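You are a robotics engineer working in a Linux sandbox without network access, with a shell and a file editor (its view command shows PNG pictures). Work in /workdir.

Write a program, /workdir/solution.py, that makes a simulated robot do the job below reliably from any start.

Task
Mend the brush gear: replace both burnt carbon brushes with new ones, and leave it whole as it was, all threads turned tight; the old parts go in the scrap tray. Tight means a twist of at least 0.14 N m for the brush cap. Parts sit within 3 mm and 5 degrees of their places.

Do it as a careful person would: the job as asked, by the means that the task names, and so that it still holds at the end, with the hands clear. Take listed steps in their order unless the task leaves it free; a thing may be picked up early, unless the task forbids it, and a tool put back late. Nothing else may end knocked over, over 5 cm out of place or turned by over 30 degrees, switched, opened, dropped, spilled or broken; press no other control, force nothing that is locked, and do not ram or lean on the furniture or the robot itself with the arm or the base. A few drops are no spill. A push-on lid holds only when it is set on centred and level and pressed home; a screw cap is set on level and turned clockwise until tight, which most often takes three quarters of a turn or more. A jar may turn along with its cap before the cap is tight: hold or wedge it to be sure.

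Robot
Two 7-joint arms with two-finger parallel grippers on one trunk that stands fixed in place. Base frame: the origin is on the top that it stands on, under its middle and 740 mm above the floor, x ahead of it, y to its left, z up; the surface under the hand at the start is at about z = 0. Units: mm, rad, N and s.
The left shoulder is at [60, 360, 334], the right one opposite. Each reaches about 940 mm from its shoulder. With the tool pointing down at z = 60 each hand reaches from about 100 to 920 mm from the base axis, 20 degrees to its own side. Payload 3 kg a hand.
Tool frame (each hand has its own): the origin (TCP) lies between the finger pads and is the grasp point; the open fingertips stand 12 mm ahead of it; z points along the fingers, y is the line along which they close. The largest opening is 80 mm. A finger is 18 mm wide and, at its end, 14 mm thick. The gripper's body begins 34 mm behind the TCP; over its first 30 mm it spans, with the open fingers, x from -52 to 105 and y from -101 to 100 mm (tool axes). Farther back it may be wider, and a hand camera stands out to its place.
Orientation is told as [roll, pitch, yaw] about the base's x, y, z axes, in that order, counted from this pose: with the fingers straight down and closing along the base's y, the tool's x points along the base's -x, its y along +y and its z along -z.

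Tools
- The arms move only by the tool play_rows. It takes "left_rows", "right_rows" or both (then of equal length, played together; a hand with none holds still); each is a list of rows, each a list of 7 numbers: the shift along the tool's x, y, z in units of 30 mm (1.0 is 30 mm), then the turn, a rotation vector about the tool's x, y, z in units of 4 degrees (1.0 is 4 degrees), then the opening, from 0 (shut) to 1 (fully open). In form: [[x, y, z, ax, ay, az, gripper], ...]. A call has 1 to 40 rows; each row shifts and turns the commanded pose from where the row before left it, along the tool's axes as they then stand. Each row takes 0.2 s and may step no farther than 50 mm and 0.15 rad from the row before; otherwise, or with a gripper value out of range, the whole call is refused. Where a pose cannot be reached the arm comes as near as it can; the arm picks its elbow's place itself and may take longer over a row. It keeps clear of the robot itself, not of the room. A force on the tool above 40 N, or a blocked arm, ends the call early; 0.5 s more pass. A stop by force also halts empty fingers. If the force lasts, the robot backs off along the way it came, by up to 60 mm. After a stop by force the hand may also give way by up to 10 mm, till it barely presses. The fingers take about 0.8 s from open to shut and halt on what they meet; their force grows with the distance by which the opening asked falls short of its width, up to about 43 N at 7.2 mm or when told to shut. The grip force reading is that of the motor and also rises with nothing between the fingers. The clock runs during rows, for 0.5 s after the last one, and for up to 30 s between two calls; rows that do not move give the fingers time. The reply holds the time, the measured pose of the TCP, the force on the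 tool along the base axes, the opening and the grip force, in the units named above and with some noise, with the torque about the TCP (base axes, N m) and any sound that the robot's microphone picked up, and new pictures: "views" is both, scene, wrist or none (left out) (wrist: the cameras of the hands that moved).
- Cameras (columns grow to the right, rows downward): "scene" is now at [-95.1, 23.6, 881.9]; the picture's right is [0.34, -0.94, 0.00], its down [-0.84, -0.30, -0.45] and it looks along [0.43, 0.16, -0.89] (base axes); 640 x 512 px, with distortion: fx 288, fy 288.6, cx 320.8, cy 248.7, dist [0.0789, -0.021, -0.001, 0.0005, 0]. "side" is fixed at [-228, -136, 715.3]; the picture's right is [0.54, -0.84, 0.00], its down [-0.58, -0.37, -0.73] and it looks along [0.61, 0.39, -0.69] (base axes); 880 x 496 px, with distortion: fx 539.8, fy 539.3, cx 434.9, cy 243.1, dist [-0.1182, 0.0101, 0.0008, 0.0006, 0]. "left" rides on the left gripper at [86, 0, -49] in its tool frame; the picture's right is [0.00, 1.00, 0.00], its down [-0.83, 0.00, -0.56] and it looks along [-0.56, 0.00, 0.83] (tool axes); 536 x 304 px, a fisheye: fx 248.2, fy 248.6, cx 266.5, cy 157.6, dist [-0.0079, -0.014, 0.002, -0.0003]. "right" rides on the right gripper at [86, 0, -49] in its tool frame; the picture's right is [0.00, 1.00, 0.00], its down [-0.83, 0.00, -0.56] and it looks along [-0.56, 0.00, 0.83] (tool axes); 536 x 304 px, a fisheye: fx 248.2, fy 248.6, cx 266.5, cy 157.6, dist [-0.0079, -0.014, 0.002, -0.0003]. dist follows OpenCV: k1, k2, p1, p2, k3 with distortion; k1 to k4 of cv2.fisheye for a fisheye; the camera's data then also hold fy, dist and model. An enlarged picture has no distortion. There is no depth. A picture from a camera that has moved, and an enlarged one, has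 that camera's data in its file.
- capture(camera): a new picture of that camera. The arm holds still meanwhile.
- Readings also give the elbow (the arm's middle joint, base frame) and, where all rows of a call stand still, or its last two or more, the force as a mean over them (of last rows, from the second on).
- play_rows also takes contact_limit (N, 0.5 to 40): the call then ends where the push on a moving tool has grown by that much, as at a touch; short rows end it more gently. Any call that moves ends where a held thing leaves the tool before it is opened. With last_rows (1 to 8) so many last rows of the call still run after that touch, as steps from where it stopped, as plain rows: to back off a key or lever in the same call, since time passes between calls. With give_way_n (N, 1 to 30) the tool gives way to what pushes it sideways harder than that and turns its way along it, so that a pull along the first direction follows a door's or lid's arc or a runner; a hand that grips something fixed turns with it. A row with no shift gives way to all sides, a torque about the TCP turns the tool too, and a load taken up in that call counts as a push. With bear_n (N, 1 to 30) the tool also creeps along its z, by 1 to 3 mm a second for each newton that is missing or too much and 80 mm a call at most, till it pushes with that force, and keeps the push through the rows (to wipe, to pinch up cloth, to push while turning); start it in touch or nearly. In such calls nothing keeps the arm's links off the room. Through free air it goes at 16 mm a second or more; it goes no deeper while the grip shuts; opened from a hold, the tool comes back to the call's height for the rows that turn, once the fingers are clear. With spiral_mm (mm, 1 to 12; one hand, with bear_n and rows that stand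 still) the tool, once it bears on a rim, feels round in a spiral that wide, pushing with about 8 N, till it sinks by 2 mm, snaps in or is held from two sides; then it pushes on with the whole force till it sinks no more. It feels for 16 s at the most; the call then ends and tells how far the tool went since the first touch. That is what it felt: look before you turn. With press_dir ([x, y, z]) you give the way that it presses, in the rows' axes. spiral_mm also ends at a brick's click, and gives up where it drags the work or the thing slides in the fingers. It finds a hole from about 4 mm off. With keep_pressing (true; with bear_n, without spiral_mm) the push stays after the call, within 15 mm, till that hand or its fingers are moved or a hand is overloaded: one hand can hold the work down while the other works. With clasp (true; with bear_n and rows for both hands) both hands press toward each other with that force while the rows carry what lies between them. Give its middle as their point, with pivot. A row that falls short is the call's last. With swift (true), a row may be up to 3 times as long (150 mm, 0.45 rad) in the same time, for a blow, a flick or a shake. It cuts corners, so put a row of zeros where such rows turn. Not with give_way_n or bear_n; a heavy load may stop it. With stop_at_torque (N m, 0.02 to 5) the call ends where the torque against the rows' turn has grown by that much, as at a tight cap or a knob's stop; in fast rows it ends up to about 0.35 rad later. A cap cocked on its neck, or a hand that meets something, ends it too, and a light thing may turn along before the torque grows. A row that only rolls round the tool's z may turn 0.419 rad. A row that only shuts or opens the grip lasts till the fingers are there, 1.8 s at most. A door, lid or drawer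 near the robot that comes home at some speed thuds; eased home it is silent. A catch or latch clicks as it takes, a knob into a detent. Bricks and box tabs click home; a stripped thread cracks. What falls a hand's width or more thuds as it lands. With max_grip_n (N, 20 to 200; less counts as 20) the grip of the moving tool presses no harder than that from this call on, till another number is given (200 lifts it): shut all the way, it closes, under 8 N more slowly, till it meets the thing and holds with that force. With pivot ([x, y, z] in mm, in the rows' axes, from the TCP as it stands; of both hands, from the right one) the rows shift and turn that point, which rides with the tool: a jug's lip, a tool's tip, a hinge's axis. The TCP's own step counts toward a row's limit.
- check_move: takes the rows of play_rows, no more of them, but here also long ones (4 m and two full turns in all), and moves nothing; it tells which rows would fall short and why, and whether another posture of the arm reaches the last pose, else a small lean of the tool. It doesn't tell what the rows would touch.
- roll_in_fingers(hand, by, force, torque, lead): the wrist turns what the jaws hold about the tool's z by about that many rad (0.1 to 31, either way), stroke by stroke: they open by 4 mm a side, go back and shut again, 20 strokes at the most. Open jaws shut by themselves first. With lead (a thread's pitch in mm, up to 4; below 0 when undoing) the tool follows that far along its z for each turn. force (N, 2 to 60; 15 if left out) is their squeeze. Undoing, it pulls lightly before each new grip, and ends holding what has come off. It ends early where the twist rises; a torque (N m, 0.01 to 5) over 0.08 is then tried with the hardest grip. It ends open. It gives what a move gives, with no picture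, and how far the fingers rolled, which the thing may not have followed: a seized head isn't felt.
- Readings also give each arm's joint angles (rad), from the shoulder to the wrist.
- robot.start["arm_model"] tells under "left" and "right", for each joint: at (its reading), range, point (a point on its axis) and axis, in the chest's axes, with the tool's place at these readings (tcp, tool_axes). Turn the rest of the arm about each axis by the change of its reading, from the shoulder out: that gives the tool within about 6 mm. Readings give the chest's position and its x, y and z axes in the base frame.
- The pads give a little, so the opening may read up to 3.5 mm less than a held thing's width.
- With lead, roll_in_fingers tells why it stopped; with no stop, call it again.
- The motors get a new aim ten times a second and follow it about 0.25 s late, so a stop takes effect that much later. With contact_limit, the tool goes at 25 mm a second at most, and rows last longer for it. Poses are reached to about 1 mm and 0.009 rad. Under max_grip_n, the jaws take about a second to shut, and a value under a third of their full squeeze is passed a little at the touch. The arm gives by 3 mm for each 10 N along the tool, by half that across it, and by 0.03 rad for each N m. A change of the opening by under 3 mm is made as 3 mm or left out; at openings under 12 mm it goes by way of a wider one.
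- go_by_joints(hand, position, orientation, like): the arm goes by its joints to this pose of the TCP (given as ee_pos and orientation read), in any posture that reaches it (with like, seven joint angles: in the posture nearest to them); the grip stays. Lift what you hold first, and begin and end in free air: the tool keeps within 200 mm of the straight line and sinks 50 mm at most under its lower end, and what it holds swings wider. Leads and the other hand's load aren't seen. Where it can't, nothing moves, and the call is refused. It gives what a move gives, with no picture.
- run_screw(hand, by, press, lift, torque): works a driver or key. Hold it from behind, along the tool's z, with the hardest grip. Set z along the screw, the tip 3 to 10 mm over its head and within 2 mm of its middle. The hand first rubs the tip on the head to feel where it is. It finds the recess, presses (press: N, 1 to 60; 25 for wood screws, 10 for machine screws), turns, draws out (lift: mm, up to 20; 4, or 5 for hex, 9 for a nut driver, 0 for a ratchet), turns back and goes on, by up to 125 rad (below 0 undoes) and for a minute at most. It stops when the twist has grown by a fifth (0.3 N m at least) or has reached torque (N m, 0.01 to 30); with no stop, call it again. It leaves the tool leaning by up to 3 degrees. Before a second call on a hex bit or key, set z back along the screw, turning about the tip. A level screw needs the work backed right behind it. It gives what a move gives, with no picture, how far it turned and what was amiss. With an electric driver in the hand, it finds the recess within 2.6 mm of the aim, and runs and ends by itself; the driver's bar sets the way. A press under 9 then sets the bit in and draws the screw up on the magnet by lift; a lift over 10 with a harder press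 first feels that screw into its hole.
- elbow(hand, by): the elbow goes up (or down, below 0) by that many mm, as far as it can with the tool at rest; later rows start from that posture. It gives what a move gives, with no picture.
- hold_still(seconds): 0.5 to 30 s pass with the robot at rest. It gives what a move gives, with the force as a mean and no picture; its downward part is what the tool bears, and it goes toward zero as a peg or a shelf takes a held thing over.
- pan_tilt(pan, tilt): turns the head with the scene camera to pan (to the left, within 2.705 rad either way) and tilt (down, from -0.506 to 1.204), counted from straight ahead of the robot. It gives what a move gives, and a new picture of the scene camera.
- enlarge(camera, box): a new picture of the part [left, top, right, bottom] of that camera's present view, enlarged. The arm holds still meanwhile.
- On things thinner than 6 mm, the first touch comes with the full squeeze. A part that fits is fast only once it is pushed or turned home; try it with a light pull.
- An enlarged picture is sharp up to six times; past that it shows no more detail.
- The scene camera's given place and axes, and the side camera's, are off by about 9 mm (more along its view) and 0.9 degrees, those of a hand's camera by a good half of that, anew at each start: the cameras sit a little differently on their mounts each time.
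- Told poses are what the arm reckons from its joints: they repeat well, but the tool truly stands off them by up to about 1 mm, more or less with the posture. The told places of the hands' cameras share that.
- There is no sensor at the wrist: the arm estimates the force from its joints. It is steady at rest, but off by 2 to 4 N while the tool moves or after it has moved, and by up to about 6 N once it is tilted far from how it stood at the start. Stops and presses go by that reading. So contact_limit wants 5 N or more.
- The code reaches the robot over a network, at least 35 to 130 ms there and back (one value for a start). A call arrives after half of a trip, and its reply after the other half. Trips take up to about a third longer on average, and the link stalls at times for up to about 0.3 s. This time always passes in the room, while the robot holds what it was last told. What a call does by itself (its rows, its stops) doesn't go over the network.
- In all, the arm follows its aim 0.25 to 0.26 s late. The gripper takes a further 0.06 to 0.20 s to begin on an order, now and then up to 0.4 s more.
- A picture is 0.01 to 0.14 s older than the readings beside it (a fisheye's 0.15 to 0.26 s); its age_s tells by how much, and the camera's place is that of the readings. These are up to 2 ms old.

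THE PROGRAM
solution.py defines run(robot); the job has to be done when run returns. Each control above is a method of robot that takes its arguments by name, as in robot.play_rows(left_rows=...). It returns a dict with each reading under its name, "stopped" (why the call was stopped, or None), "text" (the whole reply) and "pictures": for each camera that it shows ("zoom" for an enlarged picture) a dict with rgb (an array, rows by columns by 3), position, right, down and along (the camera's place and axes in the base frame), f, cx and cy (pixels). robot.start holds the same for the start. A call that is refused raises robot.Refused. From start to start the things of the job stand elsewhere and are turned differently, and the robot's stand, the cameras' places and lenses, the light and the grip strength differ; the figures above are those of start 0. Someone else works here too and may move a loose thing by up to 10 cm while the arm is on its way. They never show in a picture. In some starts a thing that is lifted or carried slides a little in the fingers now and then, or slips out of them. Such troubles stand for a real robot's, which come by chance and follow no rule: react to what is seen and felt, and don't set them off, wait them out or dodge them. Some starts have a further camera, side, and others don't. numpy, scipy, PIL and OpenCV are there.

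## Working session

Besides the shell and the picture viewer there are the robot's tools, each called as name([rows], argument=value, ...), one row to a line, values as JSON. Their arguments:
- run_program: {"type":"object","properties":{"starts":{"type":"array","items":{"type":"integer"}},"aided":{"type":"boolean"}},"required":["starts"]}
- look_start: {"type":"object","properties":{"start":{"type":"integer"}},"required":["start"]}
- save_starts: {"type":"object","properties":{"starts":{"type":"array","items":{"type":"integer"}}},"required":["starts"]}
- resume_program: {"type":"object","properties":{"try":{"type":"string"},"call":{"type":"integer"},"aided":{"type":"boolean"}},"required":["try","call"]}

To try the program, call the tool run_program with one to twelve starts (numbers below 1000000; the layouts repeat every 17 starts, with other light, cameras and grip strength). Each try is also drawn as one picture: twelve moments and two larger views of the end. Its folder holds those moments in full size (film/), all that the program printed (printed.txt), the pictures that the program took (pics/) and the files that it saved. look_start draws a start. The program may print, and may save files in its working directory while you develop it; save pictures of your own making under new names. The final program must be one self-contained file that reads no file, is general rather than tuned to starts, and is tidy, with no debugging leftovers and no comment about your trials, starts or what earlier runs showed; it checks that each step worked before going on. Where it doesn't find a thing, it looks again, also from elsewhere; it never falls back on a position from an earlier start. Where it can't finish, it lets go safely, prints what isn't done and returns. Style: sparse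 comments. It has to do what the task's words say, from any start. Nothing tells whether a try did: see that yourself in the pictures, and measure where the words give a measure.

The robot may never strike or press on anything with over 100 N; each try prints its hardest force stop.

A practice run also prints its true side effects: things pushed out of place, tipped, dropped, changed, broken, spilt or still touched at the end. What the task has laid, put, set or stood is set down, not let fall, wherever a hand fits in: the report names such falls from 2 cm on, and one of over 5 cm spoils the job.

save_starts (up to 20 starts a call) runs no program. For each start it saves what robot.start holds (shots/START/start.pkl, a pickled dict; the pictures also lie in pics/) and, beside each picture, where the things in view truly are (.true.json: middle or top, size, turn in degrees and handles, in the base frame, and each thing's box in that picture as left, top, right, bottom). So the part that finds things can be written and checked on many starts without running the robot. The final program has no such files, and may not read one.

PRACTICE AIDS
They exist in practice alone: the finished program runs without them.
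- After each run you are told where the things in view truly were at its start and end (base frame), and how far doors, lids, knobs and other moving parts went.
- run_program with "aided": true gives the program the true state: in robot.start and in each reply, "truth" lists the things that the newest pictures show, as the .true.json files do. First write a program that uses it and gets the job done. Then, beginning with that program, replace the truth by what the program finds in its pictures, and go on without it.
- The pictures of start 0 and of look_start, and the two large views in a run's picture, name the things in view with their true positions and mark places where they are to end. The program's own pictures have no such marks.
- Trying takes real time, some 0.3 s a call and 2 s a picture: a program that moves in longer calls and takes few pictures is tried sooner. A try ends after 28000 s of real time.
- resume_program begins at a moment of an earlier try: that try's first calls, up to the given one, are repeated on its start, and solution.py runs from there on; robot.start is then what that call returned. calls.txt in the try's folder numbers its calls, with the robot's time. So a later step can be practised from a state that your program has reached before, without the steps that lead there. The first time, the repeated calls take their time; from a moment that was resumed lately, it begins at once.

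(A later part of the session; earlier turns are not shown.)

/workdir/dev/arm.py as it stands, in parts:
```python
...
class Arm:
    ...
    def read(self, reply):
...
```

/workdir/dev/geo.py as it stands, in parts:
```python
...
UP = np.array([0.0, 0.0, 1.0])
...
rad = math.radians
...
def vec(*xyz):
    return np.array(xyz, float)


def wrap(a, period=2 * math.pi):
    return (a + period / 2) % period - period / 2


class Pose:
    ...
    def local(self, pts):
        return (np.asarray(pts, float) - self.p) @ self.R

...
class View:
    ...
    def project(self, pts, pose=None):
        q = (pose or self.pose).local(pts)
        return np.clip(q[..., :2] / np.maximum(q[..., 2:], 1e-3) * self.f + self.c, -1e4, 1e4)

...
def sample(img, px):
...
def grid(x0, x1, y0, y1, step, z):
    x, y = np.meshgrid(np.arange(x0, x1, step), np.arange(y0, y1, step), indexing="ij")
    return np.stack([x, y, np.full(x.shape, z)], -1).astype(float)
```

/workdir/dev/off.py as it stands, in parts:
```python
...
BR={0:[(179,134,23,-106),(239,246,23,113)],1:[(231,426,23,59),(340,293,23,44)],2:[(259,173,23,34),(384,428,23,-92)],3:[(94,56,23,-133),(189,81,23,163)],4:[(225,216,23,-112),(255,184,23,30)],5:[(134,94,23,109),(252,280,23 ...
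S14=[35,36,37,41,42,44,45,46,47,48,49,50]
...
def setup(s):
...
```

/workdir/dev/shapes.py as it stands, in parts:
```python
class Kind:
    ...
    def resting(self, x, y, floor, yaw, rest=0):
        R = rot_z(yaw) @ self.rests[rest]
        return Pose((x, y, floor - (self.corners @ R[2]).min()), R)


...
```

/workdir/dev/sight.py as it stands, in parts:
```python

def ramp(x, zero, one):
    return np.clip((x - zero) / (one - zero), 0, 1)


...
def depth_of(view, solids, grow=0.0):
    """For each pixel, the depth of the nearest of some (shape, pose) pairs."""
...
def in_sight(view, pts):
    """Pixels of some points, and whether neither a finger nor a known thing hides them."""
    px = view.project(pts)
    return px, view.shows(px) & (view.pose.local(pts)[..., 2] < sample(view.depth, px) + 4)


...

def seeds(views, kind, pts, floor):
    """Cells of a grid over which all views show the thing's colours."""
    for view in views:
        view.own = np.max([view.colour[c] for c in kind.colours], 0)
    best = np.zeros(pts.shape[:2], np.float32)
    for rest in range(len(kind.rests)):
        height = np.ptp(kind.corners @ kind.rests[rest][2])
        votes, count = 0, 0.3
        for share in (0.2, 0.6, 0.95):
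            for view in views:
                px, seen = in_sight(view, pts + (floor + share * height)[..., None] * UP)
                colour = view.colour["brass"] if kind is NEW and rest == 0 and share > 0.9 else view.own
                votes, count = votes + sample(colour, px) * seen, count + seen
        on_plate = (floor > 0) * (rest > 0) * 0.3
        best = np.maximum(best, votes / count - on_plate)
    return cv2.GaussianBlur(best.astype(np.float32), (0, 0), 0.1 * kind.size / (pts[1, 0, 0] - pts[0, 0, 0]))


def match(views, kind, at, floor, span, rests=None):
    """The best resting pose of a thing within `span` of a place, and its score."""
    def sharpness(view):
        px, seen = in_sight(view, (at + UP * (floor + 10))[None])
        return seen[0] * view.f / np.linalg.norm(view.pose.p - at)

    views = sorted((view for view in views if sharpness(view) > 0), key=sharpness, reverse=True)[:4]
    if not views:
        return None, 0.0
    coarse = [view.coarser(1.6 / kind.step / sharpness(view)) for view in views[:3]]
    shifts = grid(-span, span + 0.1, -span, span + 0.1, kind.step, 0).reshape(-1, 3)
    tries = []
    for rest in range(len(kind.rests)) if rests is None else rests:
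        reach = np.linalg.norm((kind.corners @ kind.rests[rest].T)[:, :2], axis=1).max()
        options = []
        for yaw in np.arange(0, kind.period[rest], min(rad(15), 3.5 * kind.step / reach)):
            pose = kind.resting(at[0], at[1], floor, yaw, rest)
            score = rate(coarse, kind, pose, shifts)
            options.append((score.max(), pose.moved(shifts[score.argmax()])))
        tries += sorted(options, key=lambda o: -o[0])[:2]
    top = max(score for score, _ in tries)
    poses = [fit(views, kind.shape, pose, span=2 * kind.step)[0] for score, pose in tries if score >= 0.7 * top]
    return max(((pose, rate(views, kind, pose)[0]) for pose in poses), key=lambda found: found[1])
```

View /workdir/tmp/m.png

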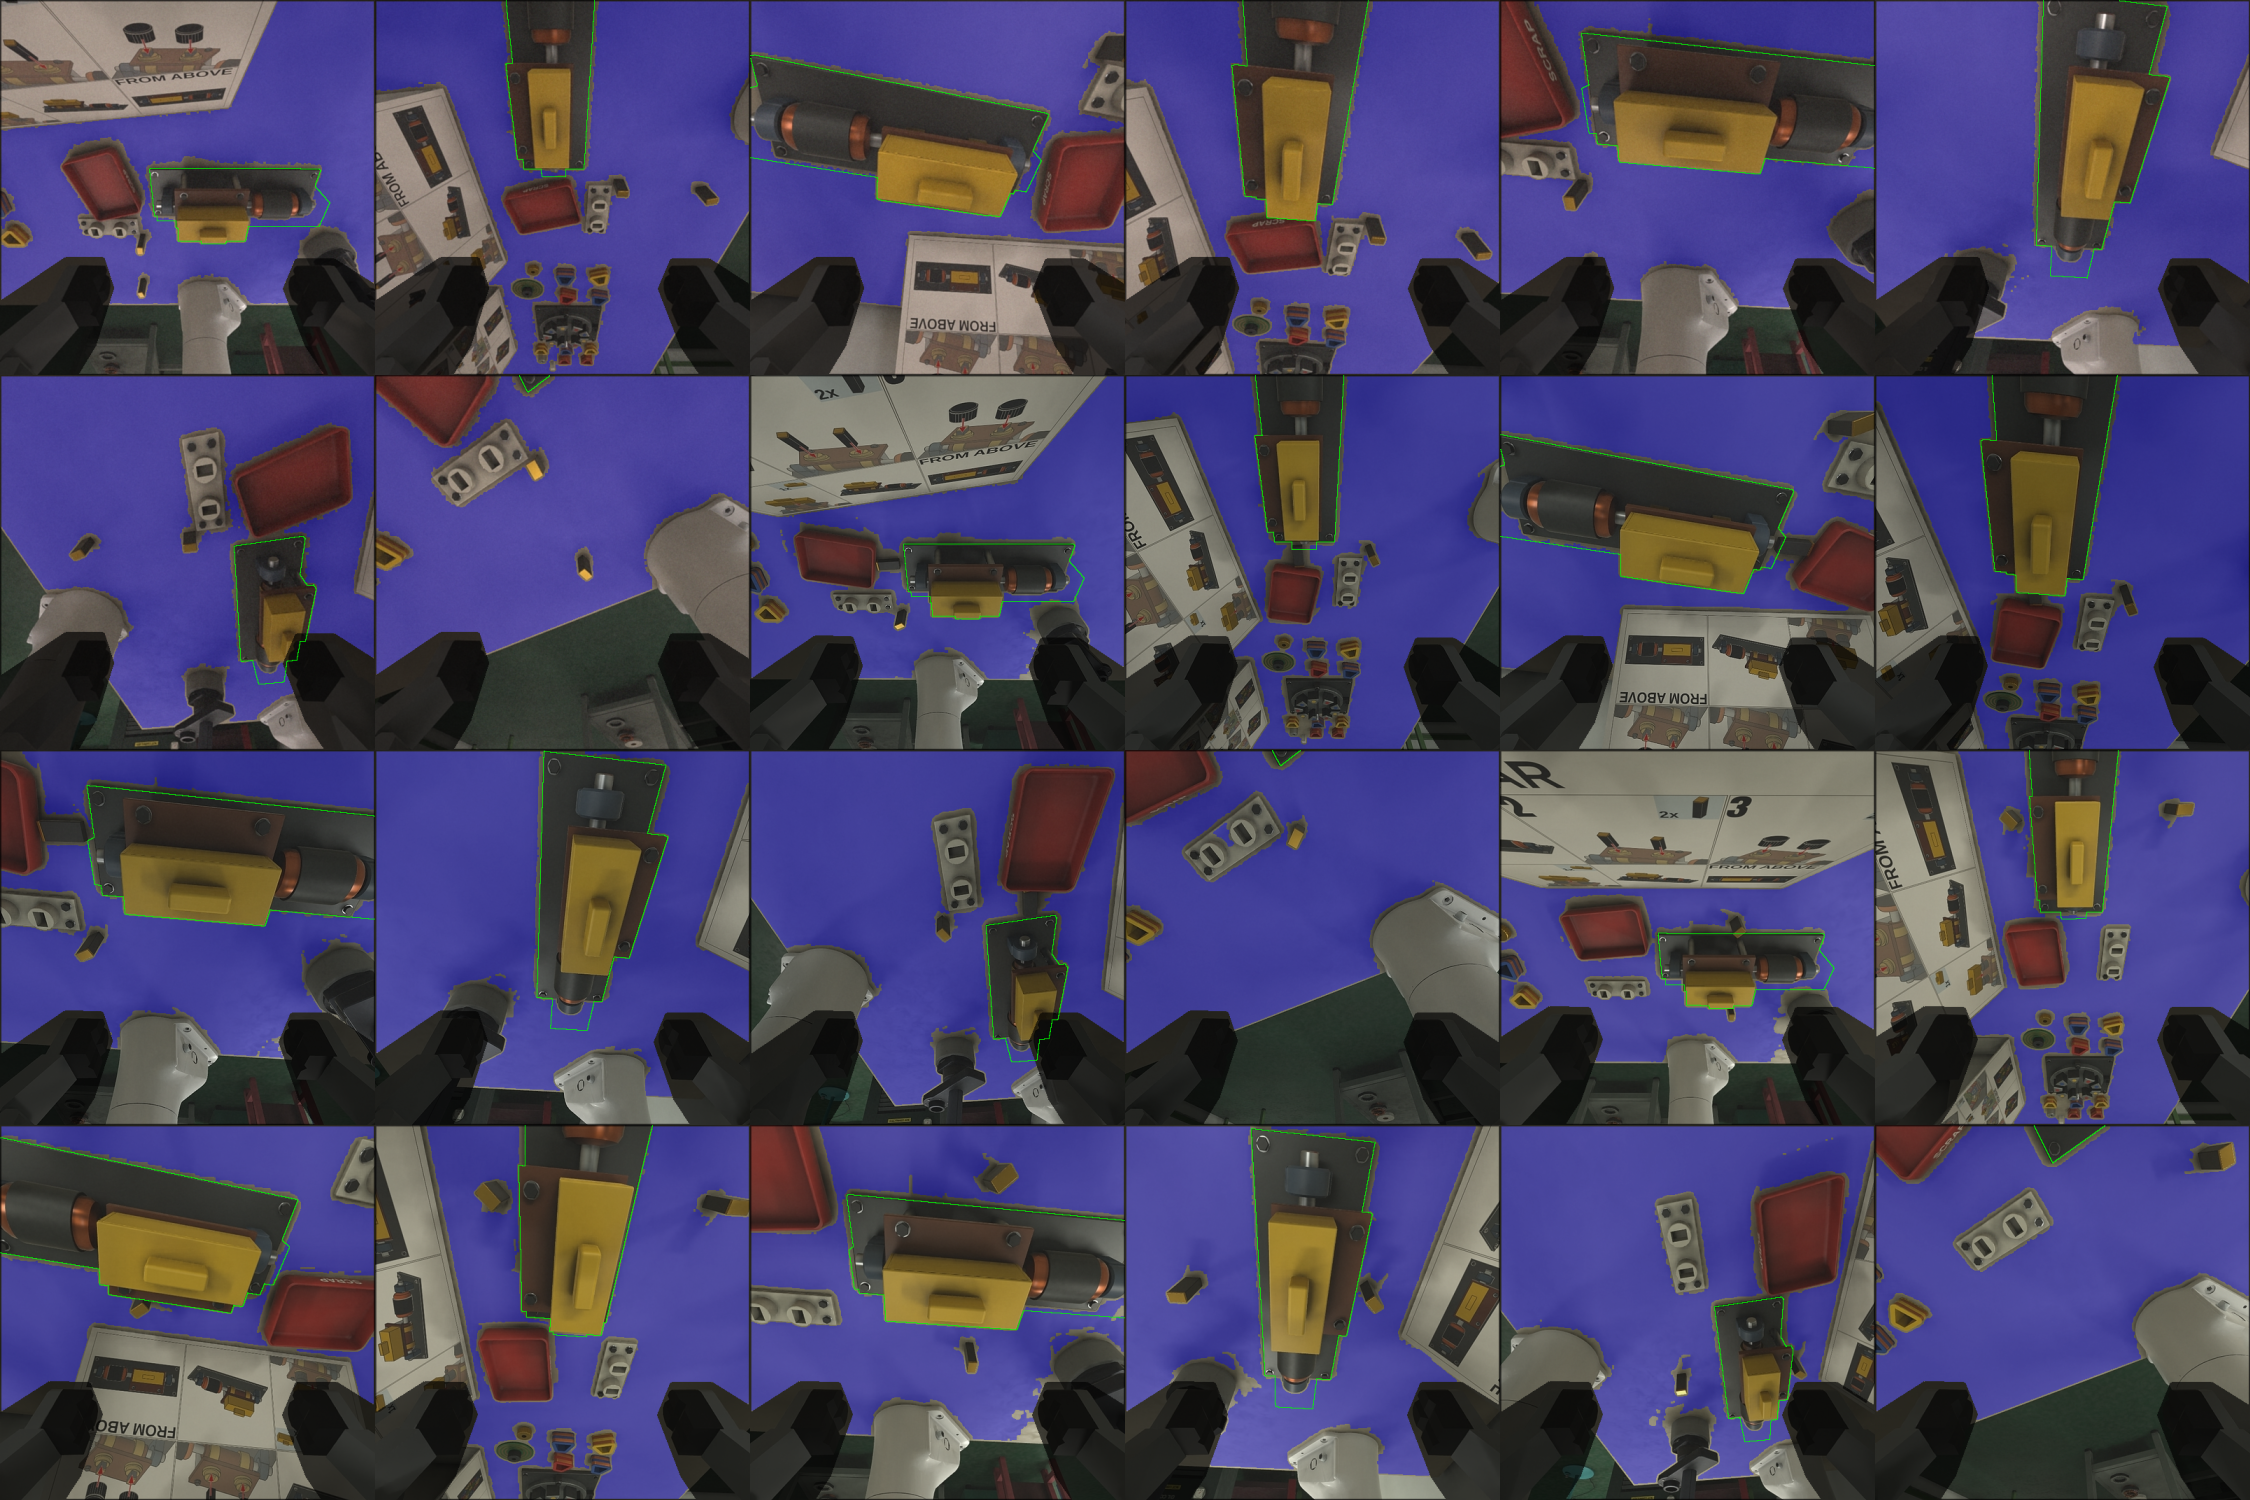

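```bash
cd /workdir; python - <<'E'
s=open('dev/sight.py').read()
a=s.index('def seeds('); b=s.index('def match(')
s=s[:a]+'''def seeds(views, kind, rest, pts):
    """For each cell of a grid, how much the views agree that a thing rests there."""
    def votes(colour, heights):
        total, count = 0, 0.3 * len(heights)
        for z in heights:
            for view in views:
                px, seen = in_sight(view, pts + z * UP)
                total, count = total + sample(view.colour[colour], px) * seen, count + seen
        return total / count

    pose = kind.resting(0, 0, 0, 0, rest)
    score = 1.0
    for part in kind.shape:
        box = pose(part.corners)
        if part.colour and np.hypot(*box.mean(0)[:2]) < 5:
            low, high = box[:, 2].min(), box[:, 2].max()
            score = score * votes(part.colour, [high] if high - low < 5 else low + (high - low) * vec(0.25, 0.6))
    blur = kind.size / (pts[1, 0, 0] - pts[0, 0, 0])
    score = score.astype(np.float32)
    return cv2.GaussianBlur(score, (0, 0), 0.12 * blur) - cv2.GaussianBlur(score, (0, 0), 0.7 * blur)


'''+s[b:]
s+='''

def search(views, kind, gear, middle, radius, count):
    """Up to `count` things of a kind that the views show, the likeliest first."""
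    pts = grid(-radius, radius, -radius, radius, 2 * kind.step, 0) + vec(middle[0], middle[1], 0)
    pts[..., 2] = floor_at(gear, pts)
    maps = np.array([seeds(views, kind, rest, pts) for rest in range(len(kind.rests))])
    found = []
    for _ in range(6 + 4 * count):
        rest, i, j = np.unravel_index(maps.argmax(), maps.shape)
        if maps[rest, i, j] < 0.12 or sum(score > SURE for _, score in found) >= count:
            break
        at = pts[i, j]
        pose, score = match(views, kind, at * [1, 1, 0], at[2], 0.45 * kind.size, [rest])
        trace_seed(kind, rest, at, maps[rest, i, j], pose, score)
        maps[rest][np.linalg.norm(pts - at, axis=-1) < 0.7 * kind.size] = 0
        if score > LIKELY:
            found.append((pose, score))
        if score > SURE:
            maps[:, np.linalg.norm((pts - pose.p)[..., :2], axis=-1) < 0.7 * kind.size] = 0
    best = []
    for pose, score in sorted(found, key=lambda f: -f[1]):
        if all(np.linalg.norm((pose.p - other.p)[:2]) > 0.8 * kind.size for other, _ in best):
            best.append((pose, score))
    return best[:count]


def floor_at(gear, pts):
    u, v, _ = np.moveaxis(gear.local(pts), -1, 0)
    return PLATE_TOP * ((u > PLATE[0]) & (u < PLATE[1]) & (v > PLATE[2]) & (v < PLATE[3]))
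'''
s=s.replace('''def ramp(''','''LIKELY, SURE = 0.25, 0.5


def ramp(''',1)
open('dev/sight.py','w').write(s)
E
cat > dev/t6.py <<'E'
exec(open('/workdir/dev/off.py').read())
LOG=[]
def trace_seed(kind,rest,at,m,pose,score): LOG.append(f'{rest}@{at[0]:.0f},{at[1]:.0f}:{m:.2f}>{score:.2f}')
SURE=float(sys.argv[1]) if len(sys.argv)>1 else 0.5
def err(s,pose):
    b=min(BR[s%17],key=lambda b:np.hypot(*(pose.p[:2]-b[:2])))
    up=pose.R[2,2]>0.9
    return (pose.p-b[:3]).round(1).tolist(), round(math.degrees(wrap(pose.yaw-rad(b[3]),math.pi)),1) if up else ('lying',pose.R[:,2].round(2).tolist())
for s in S14:
    vs,cl,G=setup(s); t=time.time(); LOG.clear()
    tr=search(vs,TRAY,G,G([120,60,0]),400,1)
    print(s,'tray',[(p.p.round(1).tolist(),round(math.degrees(p.yaw)),round(sc,2)) for p,sc in tr],round(time.time()-t,1)); LOG.clear()
    for v in vs+cl: v.depth=depth_of(v,[(GEAR,G)]+[(TRAY.shape,p) for p,_ in tr]); v.levels={1:v}
    t=time.time()
    br=search(vs,NEW,G,G([80,80,0]),380,2)
    print('   ',[(err(s,p),round(sc,2)) for p,sc in br],round(time.time()-t,1),' '.join(LOG))
    for p,_ in br:
        for v in cl:
            px=v.project(p.p)
            if np.linalg.norm(px-268)<120:
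                t=time.time(); q,sc=match([v],NEW,p.p*[1,1,0],floor_at(G,p.p),6)
                print('       close',err(s,q),round(sc,2),round(time.time()-t,1))
E
python dev/t6.py 0.9
```

```text
35 tray [] 1.0
    [(([-1.6, -0.6, 0.0], 0.5), np.float64(0.73)), (([-0.2, -0.7, 0.0], -2.8), np.float64(0.57))] 4.6 0@233,423:0.73>0.73 1@233,423:0.67>0.08 2@233,420:0.66>0.07 0@341,291:0.65>0.57 1@341,288:0.65>0.12 2@341,288:0.63>0.12 1@704,591:0.51>0.05 2@464,348:0.50>0.02 1@632,552:0.50>0.10 1@350,42:0.50>0.14 2@350,42:0.49>0.08 1@389,273:0.49>0.02 1@467,351:0.49>0.01 2@221,435:0.48>0.18
       close ([-0.1, -1.4, 0.0], -0.5) 0.48 0.1
       close ([-0.2, -1.1, 0.0], -0.0) 0.7 0.1
36 tray [] 1.3
    [(([1.4, -0.7, 0.0], -0.7), np.float64(0.73)), (([1.8, -0.6, 0.0], -0.8), np.float64(0.65))] 4.5 1@387,425:0.67>0.09 2@390,425:0.65>0.20 0@387,425:0.65>0.73 1@261,167:0.60>0.05 2@261,167:0.59>0.05 1@636,548:0.56>0.09 1@705,590:0.54>0.03 2@630,539:0.53>0.05 1@636,404:0.51>0.07 0@264,167:0.51>0.65 1@348,41:0.51>0.10 2@348,41:0.50>0.08 1@390,269:0.50>0.01 1@363,53:0.49>0.09
       close ([0.8, -1.2, 0.0], -0.7) 0.61 0.1
       close ([1.8, -0.7, 0.0], 1.4) 0.74 0.1
37 tray [([370.1, 124.8, 0.0], 135, np.float64(0.31))] 1.5
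    [(([1.0, 0.0, 0.0], -0.1), np.float64(0.79)), (([1.1, -0.7, 0.0], -0.3), np.float64(0.55))] 4.2 1@98,56:0.71>0.09 2@98,56:0.68>0.11 1@599,485:0.60>0.03 0@98,56:0.58>0.79 1@242,-64:0.54>0.12 2@242,-64:0.53>0.07 1@257,-52:0.53>0.09 2@257,-52:0.52>0.16 1@227,-79:0.51>0.12 2@230,-79:0.50>0.13 1@269,-37:0.49>0.07 2@269,-37:0.49>0.10 1@194,77:0.49>0.11 0@191,77:0.49>0.55
       close ([0.8, 0.2, 0.0], 0.8) 0.76 0.1
       close ([1.4, -0.6, 0.0], -1.3) 0.77 0.1
       close ([0.8, -0.2, 0.0], -3.9) 0.57 0.2
41 tray [] 1.1
    [(([0.3, 1.5, 0.0], 1.3), np.float64(0.73)), (([1.3, 1.0, 0.0], 0.4), np.float64(0.62))] 4.8 1@160,182:0.71>0.08 2@160,182:0.71>0.07 0@160,182:0.68>0.73 0@529,236:0.65>0.62 1@529,233:0.65>0.06 2@529,233:0.63>0.17 1@355,236:0.55>0.02 1@595,512:0.53>0.16 2@172,-100:0.49>0.22 1@172,-100:0.49>0.23 1@334,254:0.48>0.01 2@352,236:0.47>0.03 1@595,368:0.47>0.03 1@130,-49:0.47>0.15
       close ([0.7, 1.5, 0.0], -1.8) 0.7 0.1
       close ([0.8, 1.1, 0.0], -1.5) 0.76 0.1
       close ([-0.1, 1.6, 0.0], -1.5) 0.74 0.1
       close ([1.0, 1.6, 0.0], 0.4) 0.66 0.1
42 tray [] 1.2
    [(([1.3, 0.1, 0.0], 1.6), np.float64(0.79)), (([0.5, 0.1, 0.0], 1.1), np.float64(0.62))] 4.6 1@157,145:0.70>0.09 2@157,145:0.64>0.07 0@160,145:0.64>0.79 1@667,556:0.53>0.03 1@355,235:0.53>0.02 2@355,235:0.51>0.03 0@394,88:0.50>0.62 1@598,514:0.49>0.09 1@337,169:0.48>0.15 1@319,10:0.48>0.09 2@364,49:0.48>0.05 1@364,49:0.48>0.11 2@319,10:0.48>0.14 1@133,-50:0.48>0.12
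       close ([0.9, 0.3, 0.0], -0.2) 0.7 0.1
       close ([1.4, 0.3, 0.0], 0.4) 0.62 0.1
       close ([0.5, -0.4, 0.0], 2.4) 0.41 0.2
       close ([0.5, 0.2, 0.0], -0.4) 0.69 0.1
44 tray [] 1.4
    [(([-0.2, -2.5, 0.0], -0.8), np.float64(0.76)), (([-0.0, -2.6, 0.0], -0.1), np.float64(0.68))] 4.5 1@219,244:0.70>0.14 2@219,241:0.68>0.10 0@216,244:0.67>0.76 1@279,214:0.66>0.05 2@279,214:0.65>0.05 0@279,214:0.61>0.68 1@597,508:0.53>0.07 1@312,4:0.51>0.06 2@312,4:0.50>0.15 1@354,232:0.50>0.02 1@597,364:0.49>0.02 1@327,16:0.48>0.08 1@363,49:0.48>0.11 2@327,16:0.48>0.06
       close ([-0.7, -2.6, -0.0], -1.3) 0.79 0.1
       close ([0.4, -2.5, -0.0], -0.8) 0.69 0.1
       close ([-0.2, -3.2, 0.0], 3.0) 0.59 0.1
       close ([0.6, -3.0, 0.0], 0.2) 0.73 0.1
45 tray [] 1.4
    [(([-0.6, -0.9, -0.0], 2.2), np.float64(0.71)), (([-1.0, -0.8, 0.0], -2.5), np.float64(0.6))] 4.5 1@236,162:0.69>0.11 2@236,162:0.67>0.07 0@458,363:0.60>0.60 1@668,555:0.57>0.03 2@458,357:0.56>0.08 1@458,357:0.56>0.08 0@233,165:0.53>0.71 1@314,6:0.51>0.10 2@314,6:0.50>0.09 1@362,51:0.50>0.10 1@326,21:0.49>0.08 2@362,54:0.49>0.10 1@353,234:0.49>0.02 2@326,21:0.48>0.07
       close ([-0.8, -1.4, 0.0], 1.4) 0.65 0.1
       close ([-0.5, -1.0, 0.0], 2.6) 0.66 0.1
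       close ([-1.0, -1.5, 0.0], -3.3) 0.69 0.1
46 tray [] 1.1
    [(([1.0, 2.3, 0.0], 1.0), np.float64(0.66))] 5.2 1@297,245:0.66>0.11 2@297,242:0.66>0.07 0@297,245:0.61>0.66 1@669,557:0.57>0.03 1@354,239:0.55>0.02 1@432,317:0.54>0.02 1@312,8:0.53>0.09 2@432,314:0.53>0.02 2@312,8:0.52>0.14 1@336,257:0.52>0.02 1@327,20:0.52>0.09 2@354,236:0.52>0.02 2@327,20:0.51>0.09 2@423,161:0.51>0.03
       close ([1.3, 2.1, 0.0], -1.7) 0.7 0.1
       close ([1.0, 1.8, 0.0], -2.3) 0.68 0.1
47 tray [] 1.1
    [(([1.5, -0.7, -0.0], 3.0), np.float64(0.75)), (([1.0, -0.2, -0.0], -4.1), np.float64(0.7))] 5.3 0@328,309:0.69>0.75 1@430,423:0.68>0.05 1@328,309:0.67>0.09 2@331,306:0.67>0.10 2@430,423:0.66>0.09 0@430,426:0.60>0.70 1@670,555:0.55>0.03 2@334,252:0.54>0.02 2@352,234:0.53>0.02 1@310,3:0.53>0.13 1@436,441:0.53>0.17 1@355,234:0.53>0.01 2@310,3:0.52>0.11 2@436,441:0.51>0.13
       close ([1.4, -1.4, 0.0], -0.4) 0.74 0.1
       close ([2.2, -1.3, 0.0], -2.3) 0.73 0.1
48 tray [([494.7, 241.8, 0.0], 52, np.float64(0.38))] 1.4
    [(([-0.6, 0.8, 0.0], -2.5), np.float64(0.77))] 5.1 1@163,133:0.70>0.06 2@166,133:0.68>0.09 0@166,130:0.58>0.77 1@667,556:0.54>0.04 1@352,238:0.54>0.02 1@310,7:0.53>0.07 1@391,184:0.53>0.06 2@400,184:0.52>0.08 1@334,256:0.52>0.01 2@397,214:0.52>0.18 2@310,7:0.52>0.14 1@598,517:0.52>0.12 2@352,235:0.52>0.03 1@598,370:0.52>0.06
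       close ([-1.2, 0.9, 0.0], -2.4) 0.7 0.1
       close ([-0.8, 0.4, 0.0], -1.0) 0.75 0.1
49 tray [] 1.0
    [(([-0.2, 2.2, 0.0], -0.1), np.float64(0.77)), (([-0.8, 1.8, 0.0], 1.8), np.float64(0.73))] 4.6 1@242,254:0.72>0.05 2@242,251:0.71>0.12 1@383,-22:0.67>0.10 2@380,-25:0.67>0.09 0@239,254:0.65>0.73 0@380,-22:0.62>0.77 1@668,557:0.60>0.04 1@311,8:0.51>0.06 2@311,8:0.50>0.11 1@128,-55:0.49>0.12 1@326,20:0.49>0.09 1@185,-112:0.48>0.11 1@299,-7:0.48>0.12 2@326,20:0.48>0.10
       close ([0.1, 1.1, 0.0], 4.3) 0.64 0.1
       close ([0.0, 0.8, 0.0], -0.6) 0.62 0.1
       close ([-0.4, 1.0, 0.0], -0.3) 0.73 0.1
       close ([-0.0, 0.8, 0.0], -2.9) 0.68 0.1
50 tray [([486.4, 164.3, 0.0], 51, np.float64(0.27))] 1.5
    [(([-1.4, -0.0, 0.0], -0.5), np.float64(0.78)), (([-1.0, 0.5, 0.0], -0.4), np.float64(0.55))] 5.4 1@154,133:0.68>0.11 2@154,133:0.65>0.11 1@667,556:0.63>0.04 1@352,238:0.57>0.02 1@334,256:0.56>0.03 2@352,235:0.54>0.03 1@601,520:0.54>0.03 0@154,130:0.53>0.78 2@595,514:0.52>0.06 0@325,-17:0.52>0.55 2@331,253:0.52>0.03 1@433,109:0.51>0.06 1@325,-17:0.50>0.08 1@598,373:0.49>0.07
       close ([-2.2, 0.1, 0.0], -2.4) 0.6 0.1
       close ([-1.8, 0.2, 0.0], 0.9) 0.67 0.1
       close ([-1.4, 0.1, 0.0], -2.3) 0.66 0.1
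       close ([-0.5, -1.4, 0.0], 1.6) 0.66 0.1
```

```bash
cd /workdir; ls dev; wc -l dev/*.py; cat dev/geo.py dev/fit.py
```

```text
arm.py
base.py
calib.py
coarse.py
dbg.py
e1.py
e10.py
e11.py
e12.py
e2.py
e3.py
e4.py
e5.py
e6.py
e7.py
e8.py
e9.py
fit.py
geo.py
geo_old.py
mont.py
off.py
shapes.py
sight.py
t1.py
t2.py
t3.py
t4.py
t5.py
t6.py
  145 dev/arm.py
   62 dev/base.py
   26 dev/calib.py
   31 dev/coarse.py
   25 dev/dbg.py
   28 dev/e1.py
   30 dev/e10.py
   49 dev/e11.py
   38 dev/e12.py
   25 dev/e2.py
   32 dev/e3.py
   18 dev/e4.py
   26 dev/e5.py
   29 dev/e6.py
   29 dev/e7.py
   17 dev/e8.py
   30 dev/e9.py
  148 dev/fit.py
  121 dev/geo.py
  125 dev/geo_old.py
   12 dev/mont.py
   38 dev/off.py
   26 dev/shapes.py
  157 dev/sight.py
    7 dev/t1.py
    8 dev/t2.py
   58 dev/t3.py
   31 dev/t4.py
    9 dev/t5.py
   22 dev/t6.py
 1402 total
import math

import cv2
import numpy as np
from scipy.optimize import least_squares
from scipy.spatial.transform import Rotation

UP = np.array([0.0, 0.0, 1.0])
DOWN0 = np.diag([-1.0, 1.0, -1.0])
rad = math.radians


def rotvec(v):
    return cv2.Rodrigues(np.asarray(v, float))[0]


def rot_z(a):
    return rotvec([0, 0, a])


def vec(*xyz):
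    return np.array(xyz, float)


def wrap(a, period=2 * math.pi):
    return (a + period / 2) % period - period / 2


class Pose:
    def __init__(self, p, R):
        self.p, self.R = np.array(p, float), np.array(R, float)

    def __call__(self, pts):
        return np.asarray(pts, float) @ self.R.T + self.p

    def __mul__(self, other):
        return Pose(self(other.p), self.R @ other.R)

    def local(self, pts):
        return (np.asarray(pts, float) - self.p) @ self.R

    def inv(self):
        return Pose(-self.R.T @ self.p, self.R.T)

    def moved(self, shift):
        return Pose(self.p + shift, self.R)

    @property
    def yaw(self):
        return math.atan2(self.R[1, 0], self.R[0, 0])


def flat(x, y, z, yaw):
    return Pose((x, y, z), rot_z(yaw))


def camera_pose(pic):
    axes = np.column_stack([pic["right"], pic["down"], pic["along"]])
    return Pose(pic["position"], Rotation.from_matrix(axes).as_matrix())


class View:
    """An enlarged picture with its camera; `mount` is how the camera sits off its told place."""

    def __init__(self, pic, mount=None):
        self.pic = pic
        self.told, self.f, self.c = camera_pose(pic), pic["f"], vec(pic["cx"], pic["cy"])
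        self.mount = np.zeros(6) if mount is None else mount
        self.soft = cv2.GaussianBlur(np.asarray(pic["rgb"], np.float32), (0, 0), 0.9) + 2
        self.h, self.w = self.soft.shape[:2]
        self.clear = np.pad(np.ones((self.h - 4, self.w - 4), np.float32), 2)
        level = cv2.GaussianBlur(self.soft.mean(-1), (0, 0), 3)[..., None] + 0.2 * np.median(self.soft)
        self.slope = np.dstack([np.gradient(self.soft, axis=1), np.gradient(self.soft, axis=0)]) / level
        self.depth, self.colour, self.levels = np.full((self.h, self.w), 1e4, np.float32), {}, {1: self}
        self.grain = max(0.006, np.percentile(np.linalg.norm(self.slope[..., :3], axis=-1), 45))

    def coarser(self, scale):
        """The same view with about `scale` times as many pixels a side."""
        k = 2 ** -round(-math.log2(min(scale, 1)))
        if k not in self.levels:
            def shrink(img, how=cv2.INTER_AREA):
                return cv2.resize(img, None, fx=k, fy=k, interpolation=how)

            cx, cy = (self.c + 0.5) * k - 0.5
            small = View({**self.pic, "rgb": shrink(self.pic["rgb"]), "f": self.f * k, "cx": cx, "cy": cy}, self.mount)
            small.clear *= shrink(self.clear) > 0.99
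            small.depth = shrink(self.depth, cv2.INTER_NEAREST)
            small.colour = {name: shrink(img) for name, img in self.colour.items()}
            self.levels[k] = small
        return self.levels[k]

    @property
    def pose(self):
        return self.told * Pose(self.mount[:3], rotvec(self.mount[3:]))

    def project(self, pts, pose=None):
        q = (pose or self.pose).local(pts)
        return np.clip(q[..., :2] / np.maximum(q[..., 2:], 1e-3) * self.f + self.c, -1e4, 1e4)

    def shows(self, px):
        return sample(self.clear, px) > 0.99

    def cover(self, pts):
        hull = cv2.convexHull(self.project(pts).astype(np.int32))
        cv2.fillConvexPoly(self.clear, hull, 0)
        cv2.polylines(self.clear, [hull], True, 0, 5)


def sample(img, px):
    shape = px.shape[:-1]
    m = px.reshape(-1, 2).astype(np.float32)
    pad = 1024 - len(m) % 1024
    m = np.vstack([m, np.zeros((pad, 2), np.float32)]).reshape(-1, 1024, 2)
    out = cv2.remap(img, m, None, cv2.INTER_LINEAR, borderMode=cv2.BORDER_REPLICATE)
    out = out.reshape(-1, *img.shape[2:])
    return out[:len(out) - pad].reshape(*shape, *img.shape[2:])


def grid(x0, x1, y0, y1, step, z):
    x, y = np.meshgrid(np.arange(x0, x1, step), np.arange(y0, y1, step), indexing="ij")
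    return np.stack([x, y, np.full(x.shape, z)], -1).astype(float)


class Prism:
    """A convex upright solid; `edges` names those that a picture shows, `colour` how its faces look."""

    def __init__(self, corners, z0, z1, edges="top side foot", colour=None, step=3.0):
        a = np.column_stack([corners, np.zeros(len(corners))])
        b = np.roll(a, -1, 0)
        length = np.linalg.norm(b - a, axis=1)
        along = (b - a) / length[:, None]
        out = np.cross(along, UP)
        self.normals = np.vstack([out, UP, -UP])
        self.offsets = np.r_[(out * a).sum(1), z1, -z0]
        self.corners = np.vstack([a + z0 * UP, a + z1 * UP])
        sharp = "crease" in edges
        rim, post = UP * (not sharp), UP * (not sharp or len(a) > 8)
        marks = []
        for i in range(len(a)):
            for t in spread(length[i], step):
                if "top" in edges:
                    marks.append([a[i] + t * along[i] + z1 * UP, along[i], UP, out[i], rim])
                if "foot" in edges:
                    marks.append([a[i] + t * along[i] + z0 * UP, along[i], -UP, out[i], rim])
            if "side" in edges:
                marks += [[a[i] + (z0 + t) * UP, UP, out[i - 1], out[i], post] for t in spread(z1 - z0, step)]
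        self.marks = np.array(marks).reshape(-1, 5, 3)
        self.colour = colour
        middle = a.mean(0)
        skin = [(a[i] + t * along[i] + (z0 + h) * UP, out[i])
                for i in range(len(a)) for t in spread(length[i], 2 * step) for h in spread(z1 - z0, 2 * step)]
        skin += [(middle + k * (p - middle) + z * UP, way)
                 for p in a for k in (0.3, 0.6) for z, way in ((z0, -UP), (z1, UP))]
        self.skin = np.array(skin)

    def hides(self, pts, eye):
        room = self.offsets - 0.4 - pts @ self.normals.T
        rate = (eye - pts) @ self.normals.T
        t = room / np.where(np.abs(rate) < 1e-9, 1e-9, rate)
        return np.where(rate < 0, t, 0).max(1) < np.where(rate >= 0, t, 1).min(1)


def spread(length, step):
    count = max(1, round(length / step))
    return (np.arange(count) + 0.5) * length / count


def block(x0, x1, y0, y1, z0, z1, *more):
    return Prism([(x0, y0), (x1, y0), (x1, y1), (x0, y1)], z0, z1, *more)


def drum(x, radius, z0, z1, *more):
    a = np.radians(np.arange(0, 360, 7.5))
    return Prism(np.column_stack([x + radius * np.cos(a), radius * np.sin(a)]), z0, z1, *more)


def facing(marks, eye):
    ray = eye - marks[:, 0]
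    one, two = (ray * marks[:, 2]).sum(-1) > 0, (ray * marks[:, 3]).sum(-1) > 0
    return np.where(marks[:, 4, 2] > 0, one ^ two, one | two)


def outline(view, shape, pose):
    """The edge points of a shape that a view shows: points, pixels, normals and pixels per mm."""
    eye = pose.local(view.pose.p)
    marks = np.vstack([part.marks for part in shape])
    marks = marks[facing(marks, eye)]
    for part in shape:
        marks = marks[~part.hides(marks[:, 0], eye)]
    px = view.project(pose(marks[:, 0]))
    way = view.project(pose(marks[:, 0] + 0.2 * marks[:, 1])) - px
    normal = way[:, ::-1] * [1, -1] / (np.linalg.norm(way, axis=1, keepdims=True) + 1e-9)
    scale = view.f / np.linalg.norm(marks[:, 0] - eye, axis=1)
    ok = view.shows(px)
    return marks[ok, 0], px[ok], normal[ok], scale[ok]


def faces(view, shape, part, pose):
    eye = pose.local(view.pose.p)
    pts, normal = part.skin[:, 0], part.skin[:, 1]
    pts = pts[((eye - pts) * normal).sum(1) > 0.2 * np.linalg.norm(eye - pts, axis=1)]
    for other in shape:
        pts = pts[~other.hides(pts, eye)]
    return pts


def edge_strength(view, px, normal):
    """Relative change of colour across the given normals."""
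    slope = sample(view.slope, px)
    across = slope[..., :3] * normal[..., :1] + slope[..., 3:] * normal[..., 1:]
    return np.linalg.norm(across, axis=-1)


def find_edges(view, px, normal, span):
    steps = np.linspace(-1, 1, 25)
    way = normal[:, None] * (span[:, None] * steps)[..., None]
    side = normal[:, None, ::-1] * [1, -1]
    strength = np.mean([edge_strength(view, px[:, None] + way + k * side, normal[:, None]) for k in (-1.5, 0, 1.5)], 0)
    peak = (strength[:, 1:-1] >= strength[:, :-2]) & (strength[:, 1:-1] > strength[:, 2:])
    best = (np.sqrt(strength[:, 1:-1]) * peak * np.exp(-0.7 * steps[1:-1] ** 2)).argmax(1) + 1
    a, b, c = (strength[np.arange(len(px)), best + k] for k in (-1, 0, 1))
    at = steps[best] + np.clip(0.5 * (a - c) / np.minimum(a - 2 * b + c, -1e-9), -0.5, 0.5) * (steps[1] - steps[0])
    return px + normal * (at * span)[:, None], np.clip(b / (4 * view.grain) - 0.5, 0, 1) * peak.any(1)


def nudged(pose, change):
    return Pose(pose.p + change[:3], rotvec(change[3:]) @ pose.R)


ON_TABLE = vec(30, 30, 0, 0, 0, 0.5)
FREE = vec(10, 10, 10, 0.15, 0.15, 0.15)


def fit(views, shape, pose, freedom=ON_TABLE, span=3.0, mount=None):
    """Moves a shape's edges onto those in the views; returns its pose and the share that matches."""
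    prior = np.r_[freedom, vec(6, 6, 6, 0.012, 0.012, 0.012) * (mount is not None)]
    free = np.flatnonzero(prior)
    x = np.r_[np.zeros(6), np.zeros(6) if mount is None else mount]
    share = 0.0
    for reach in span * vec(1, 1, 0.7, 0.5, 0.35, 0.25, 0.2):
        found = []
        for view in views:
            pts, px, normal, scale = outline(view, shape, nudged(pose, x[:6]))
            if len(pts) > 3:
                wide = np.maximum(reach * scale, 2.5)
                found.append((view, pts, normal, wide, *find_edges(view, px, normal, wide)))
        if not found:
            return pose, 0.0

        def misses(x):
            at = nudged(pose, x[:6])
            own = Pose(x[6:9], rotvec(x[9:]))
            return np.concatenate([((v.project(at(pts), None if mount is None else v.told * own) - to) * n).sum(1)
                                   for v, pts, n, _, to, _ in found])

        wide, trust = (np.concatenate([f[k] for f in found]) for k in (3, 5))
        miss = misses(x)
        slope = np.column_stack([(misses(x + 1e-3 * prior * (np.arange(12) == k)) - miss) * 1e3 for k in free])
        move = np.zeros(len(free))
        for _ in range(5):
            left = miss + slope @ move
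            weight = trust / (1 + (left / (0.3 * wide)) ** 2) ** 2 / wide ** 2
            move = -np.linalg.solve(slope.T @ (slope * weight[:, None]) + np.eye(len(free)),
                                    slope.T @ (weight * miss) + x[free] / prior[free])
        x[free] += move * prior[free]
        if mount is not None:
            mount[:] = x[6:]
        share = np.mean(trust * (np.abs(left) < 0.5 * wide))
    return nudged(pose, x[:6]), share
```

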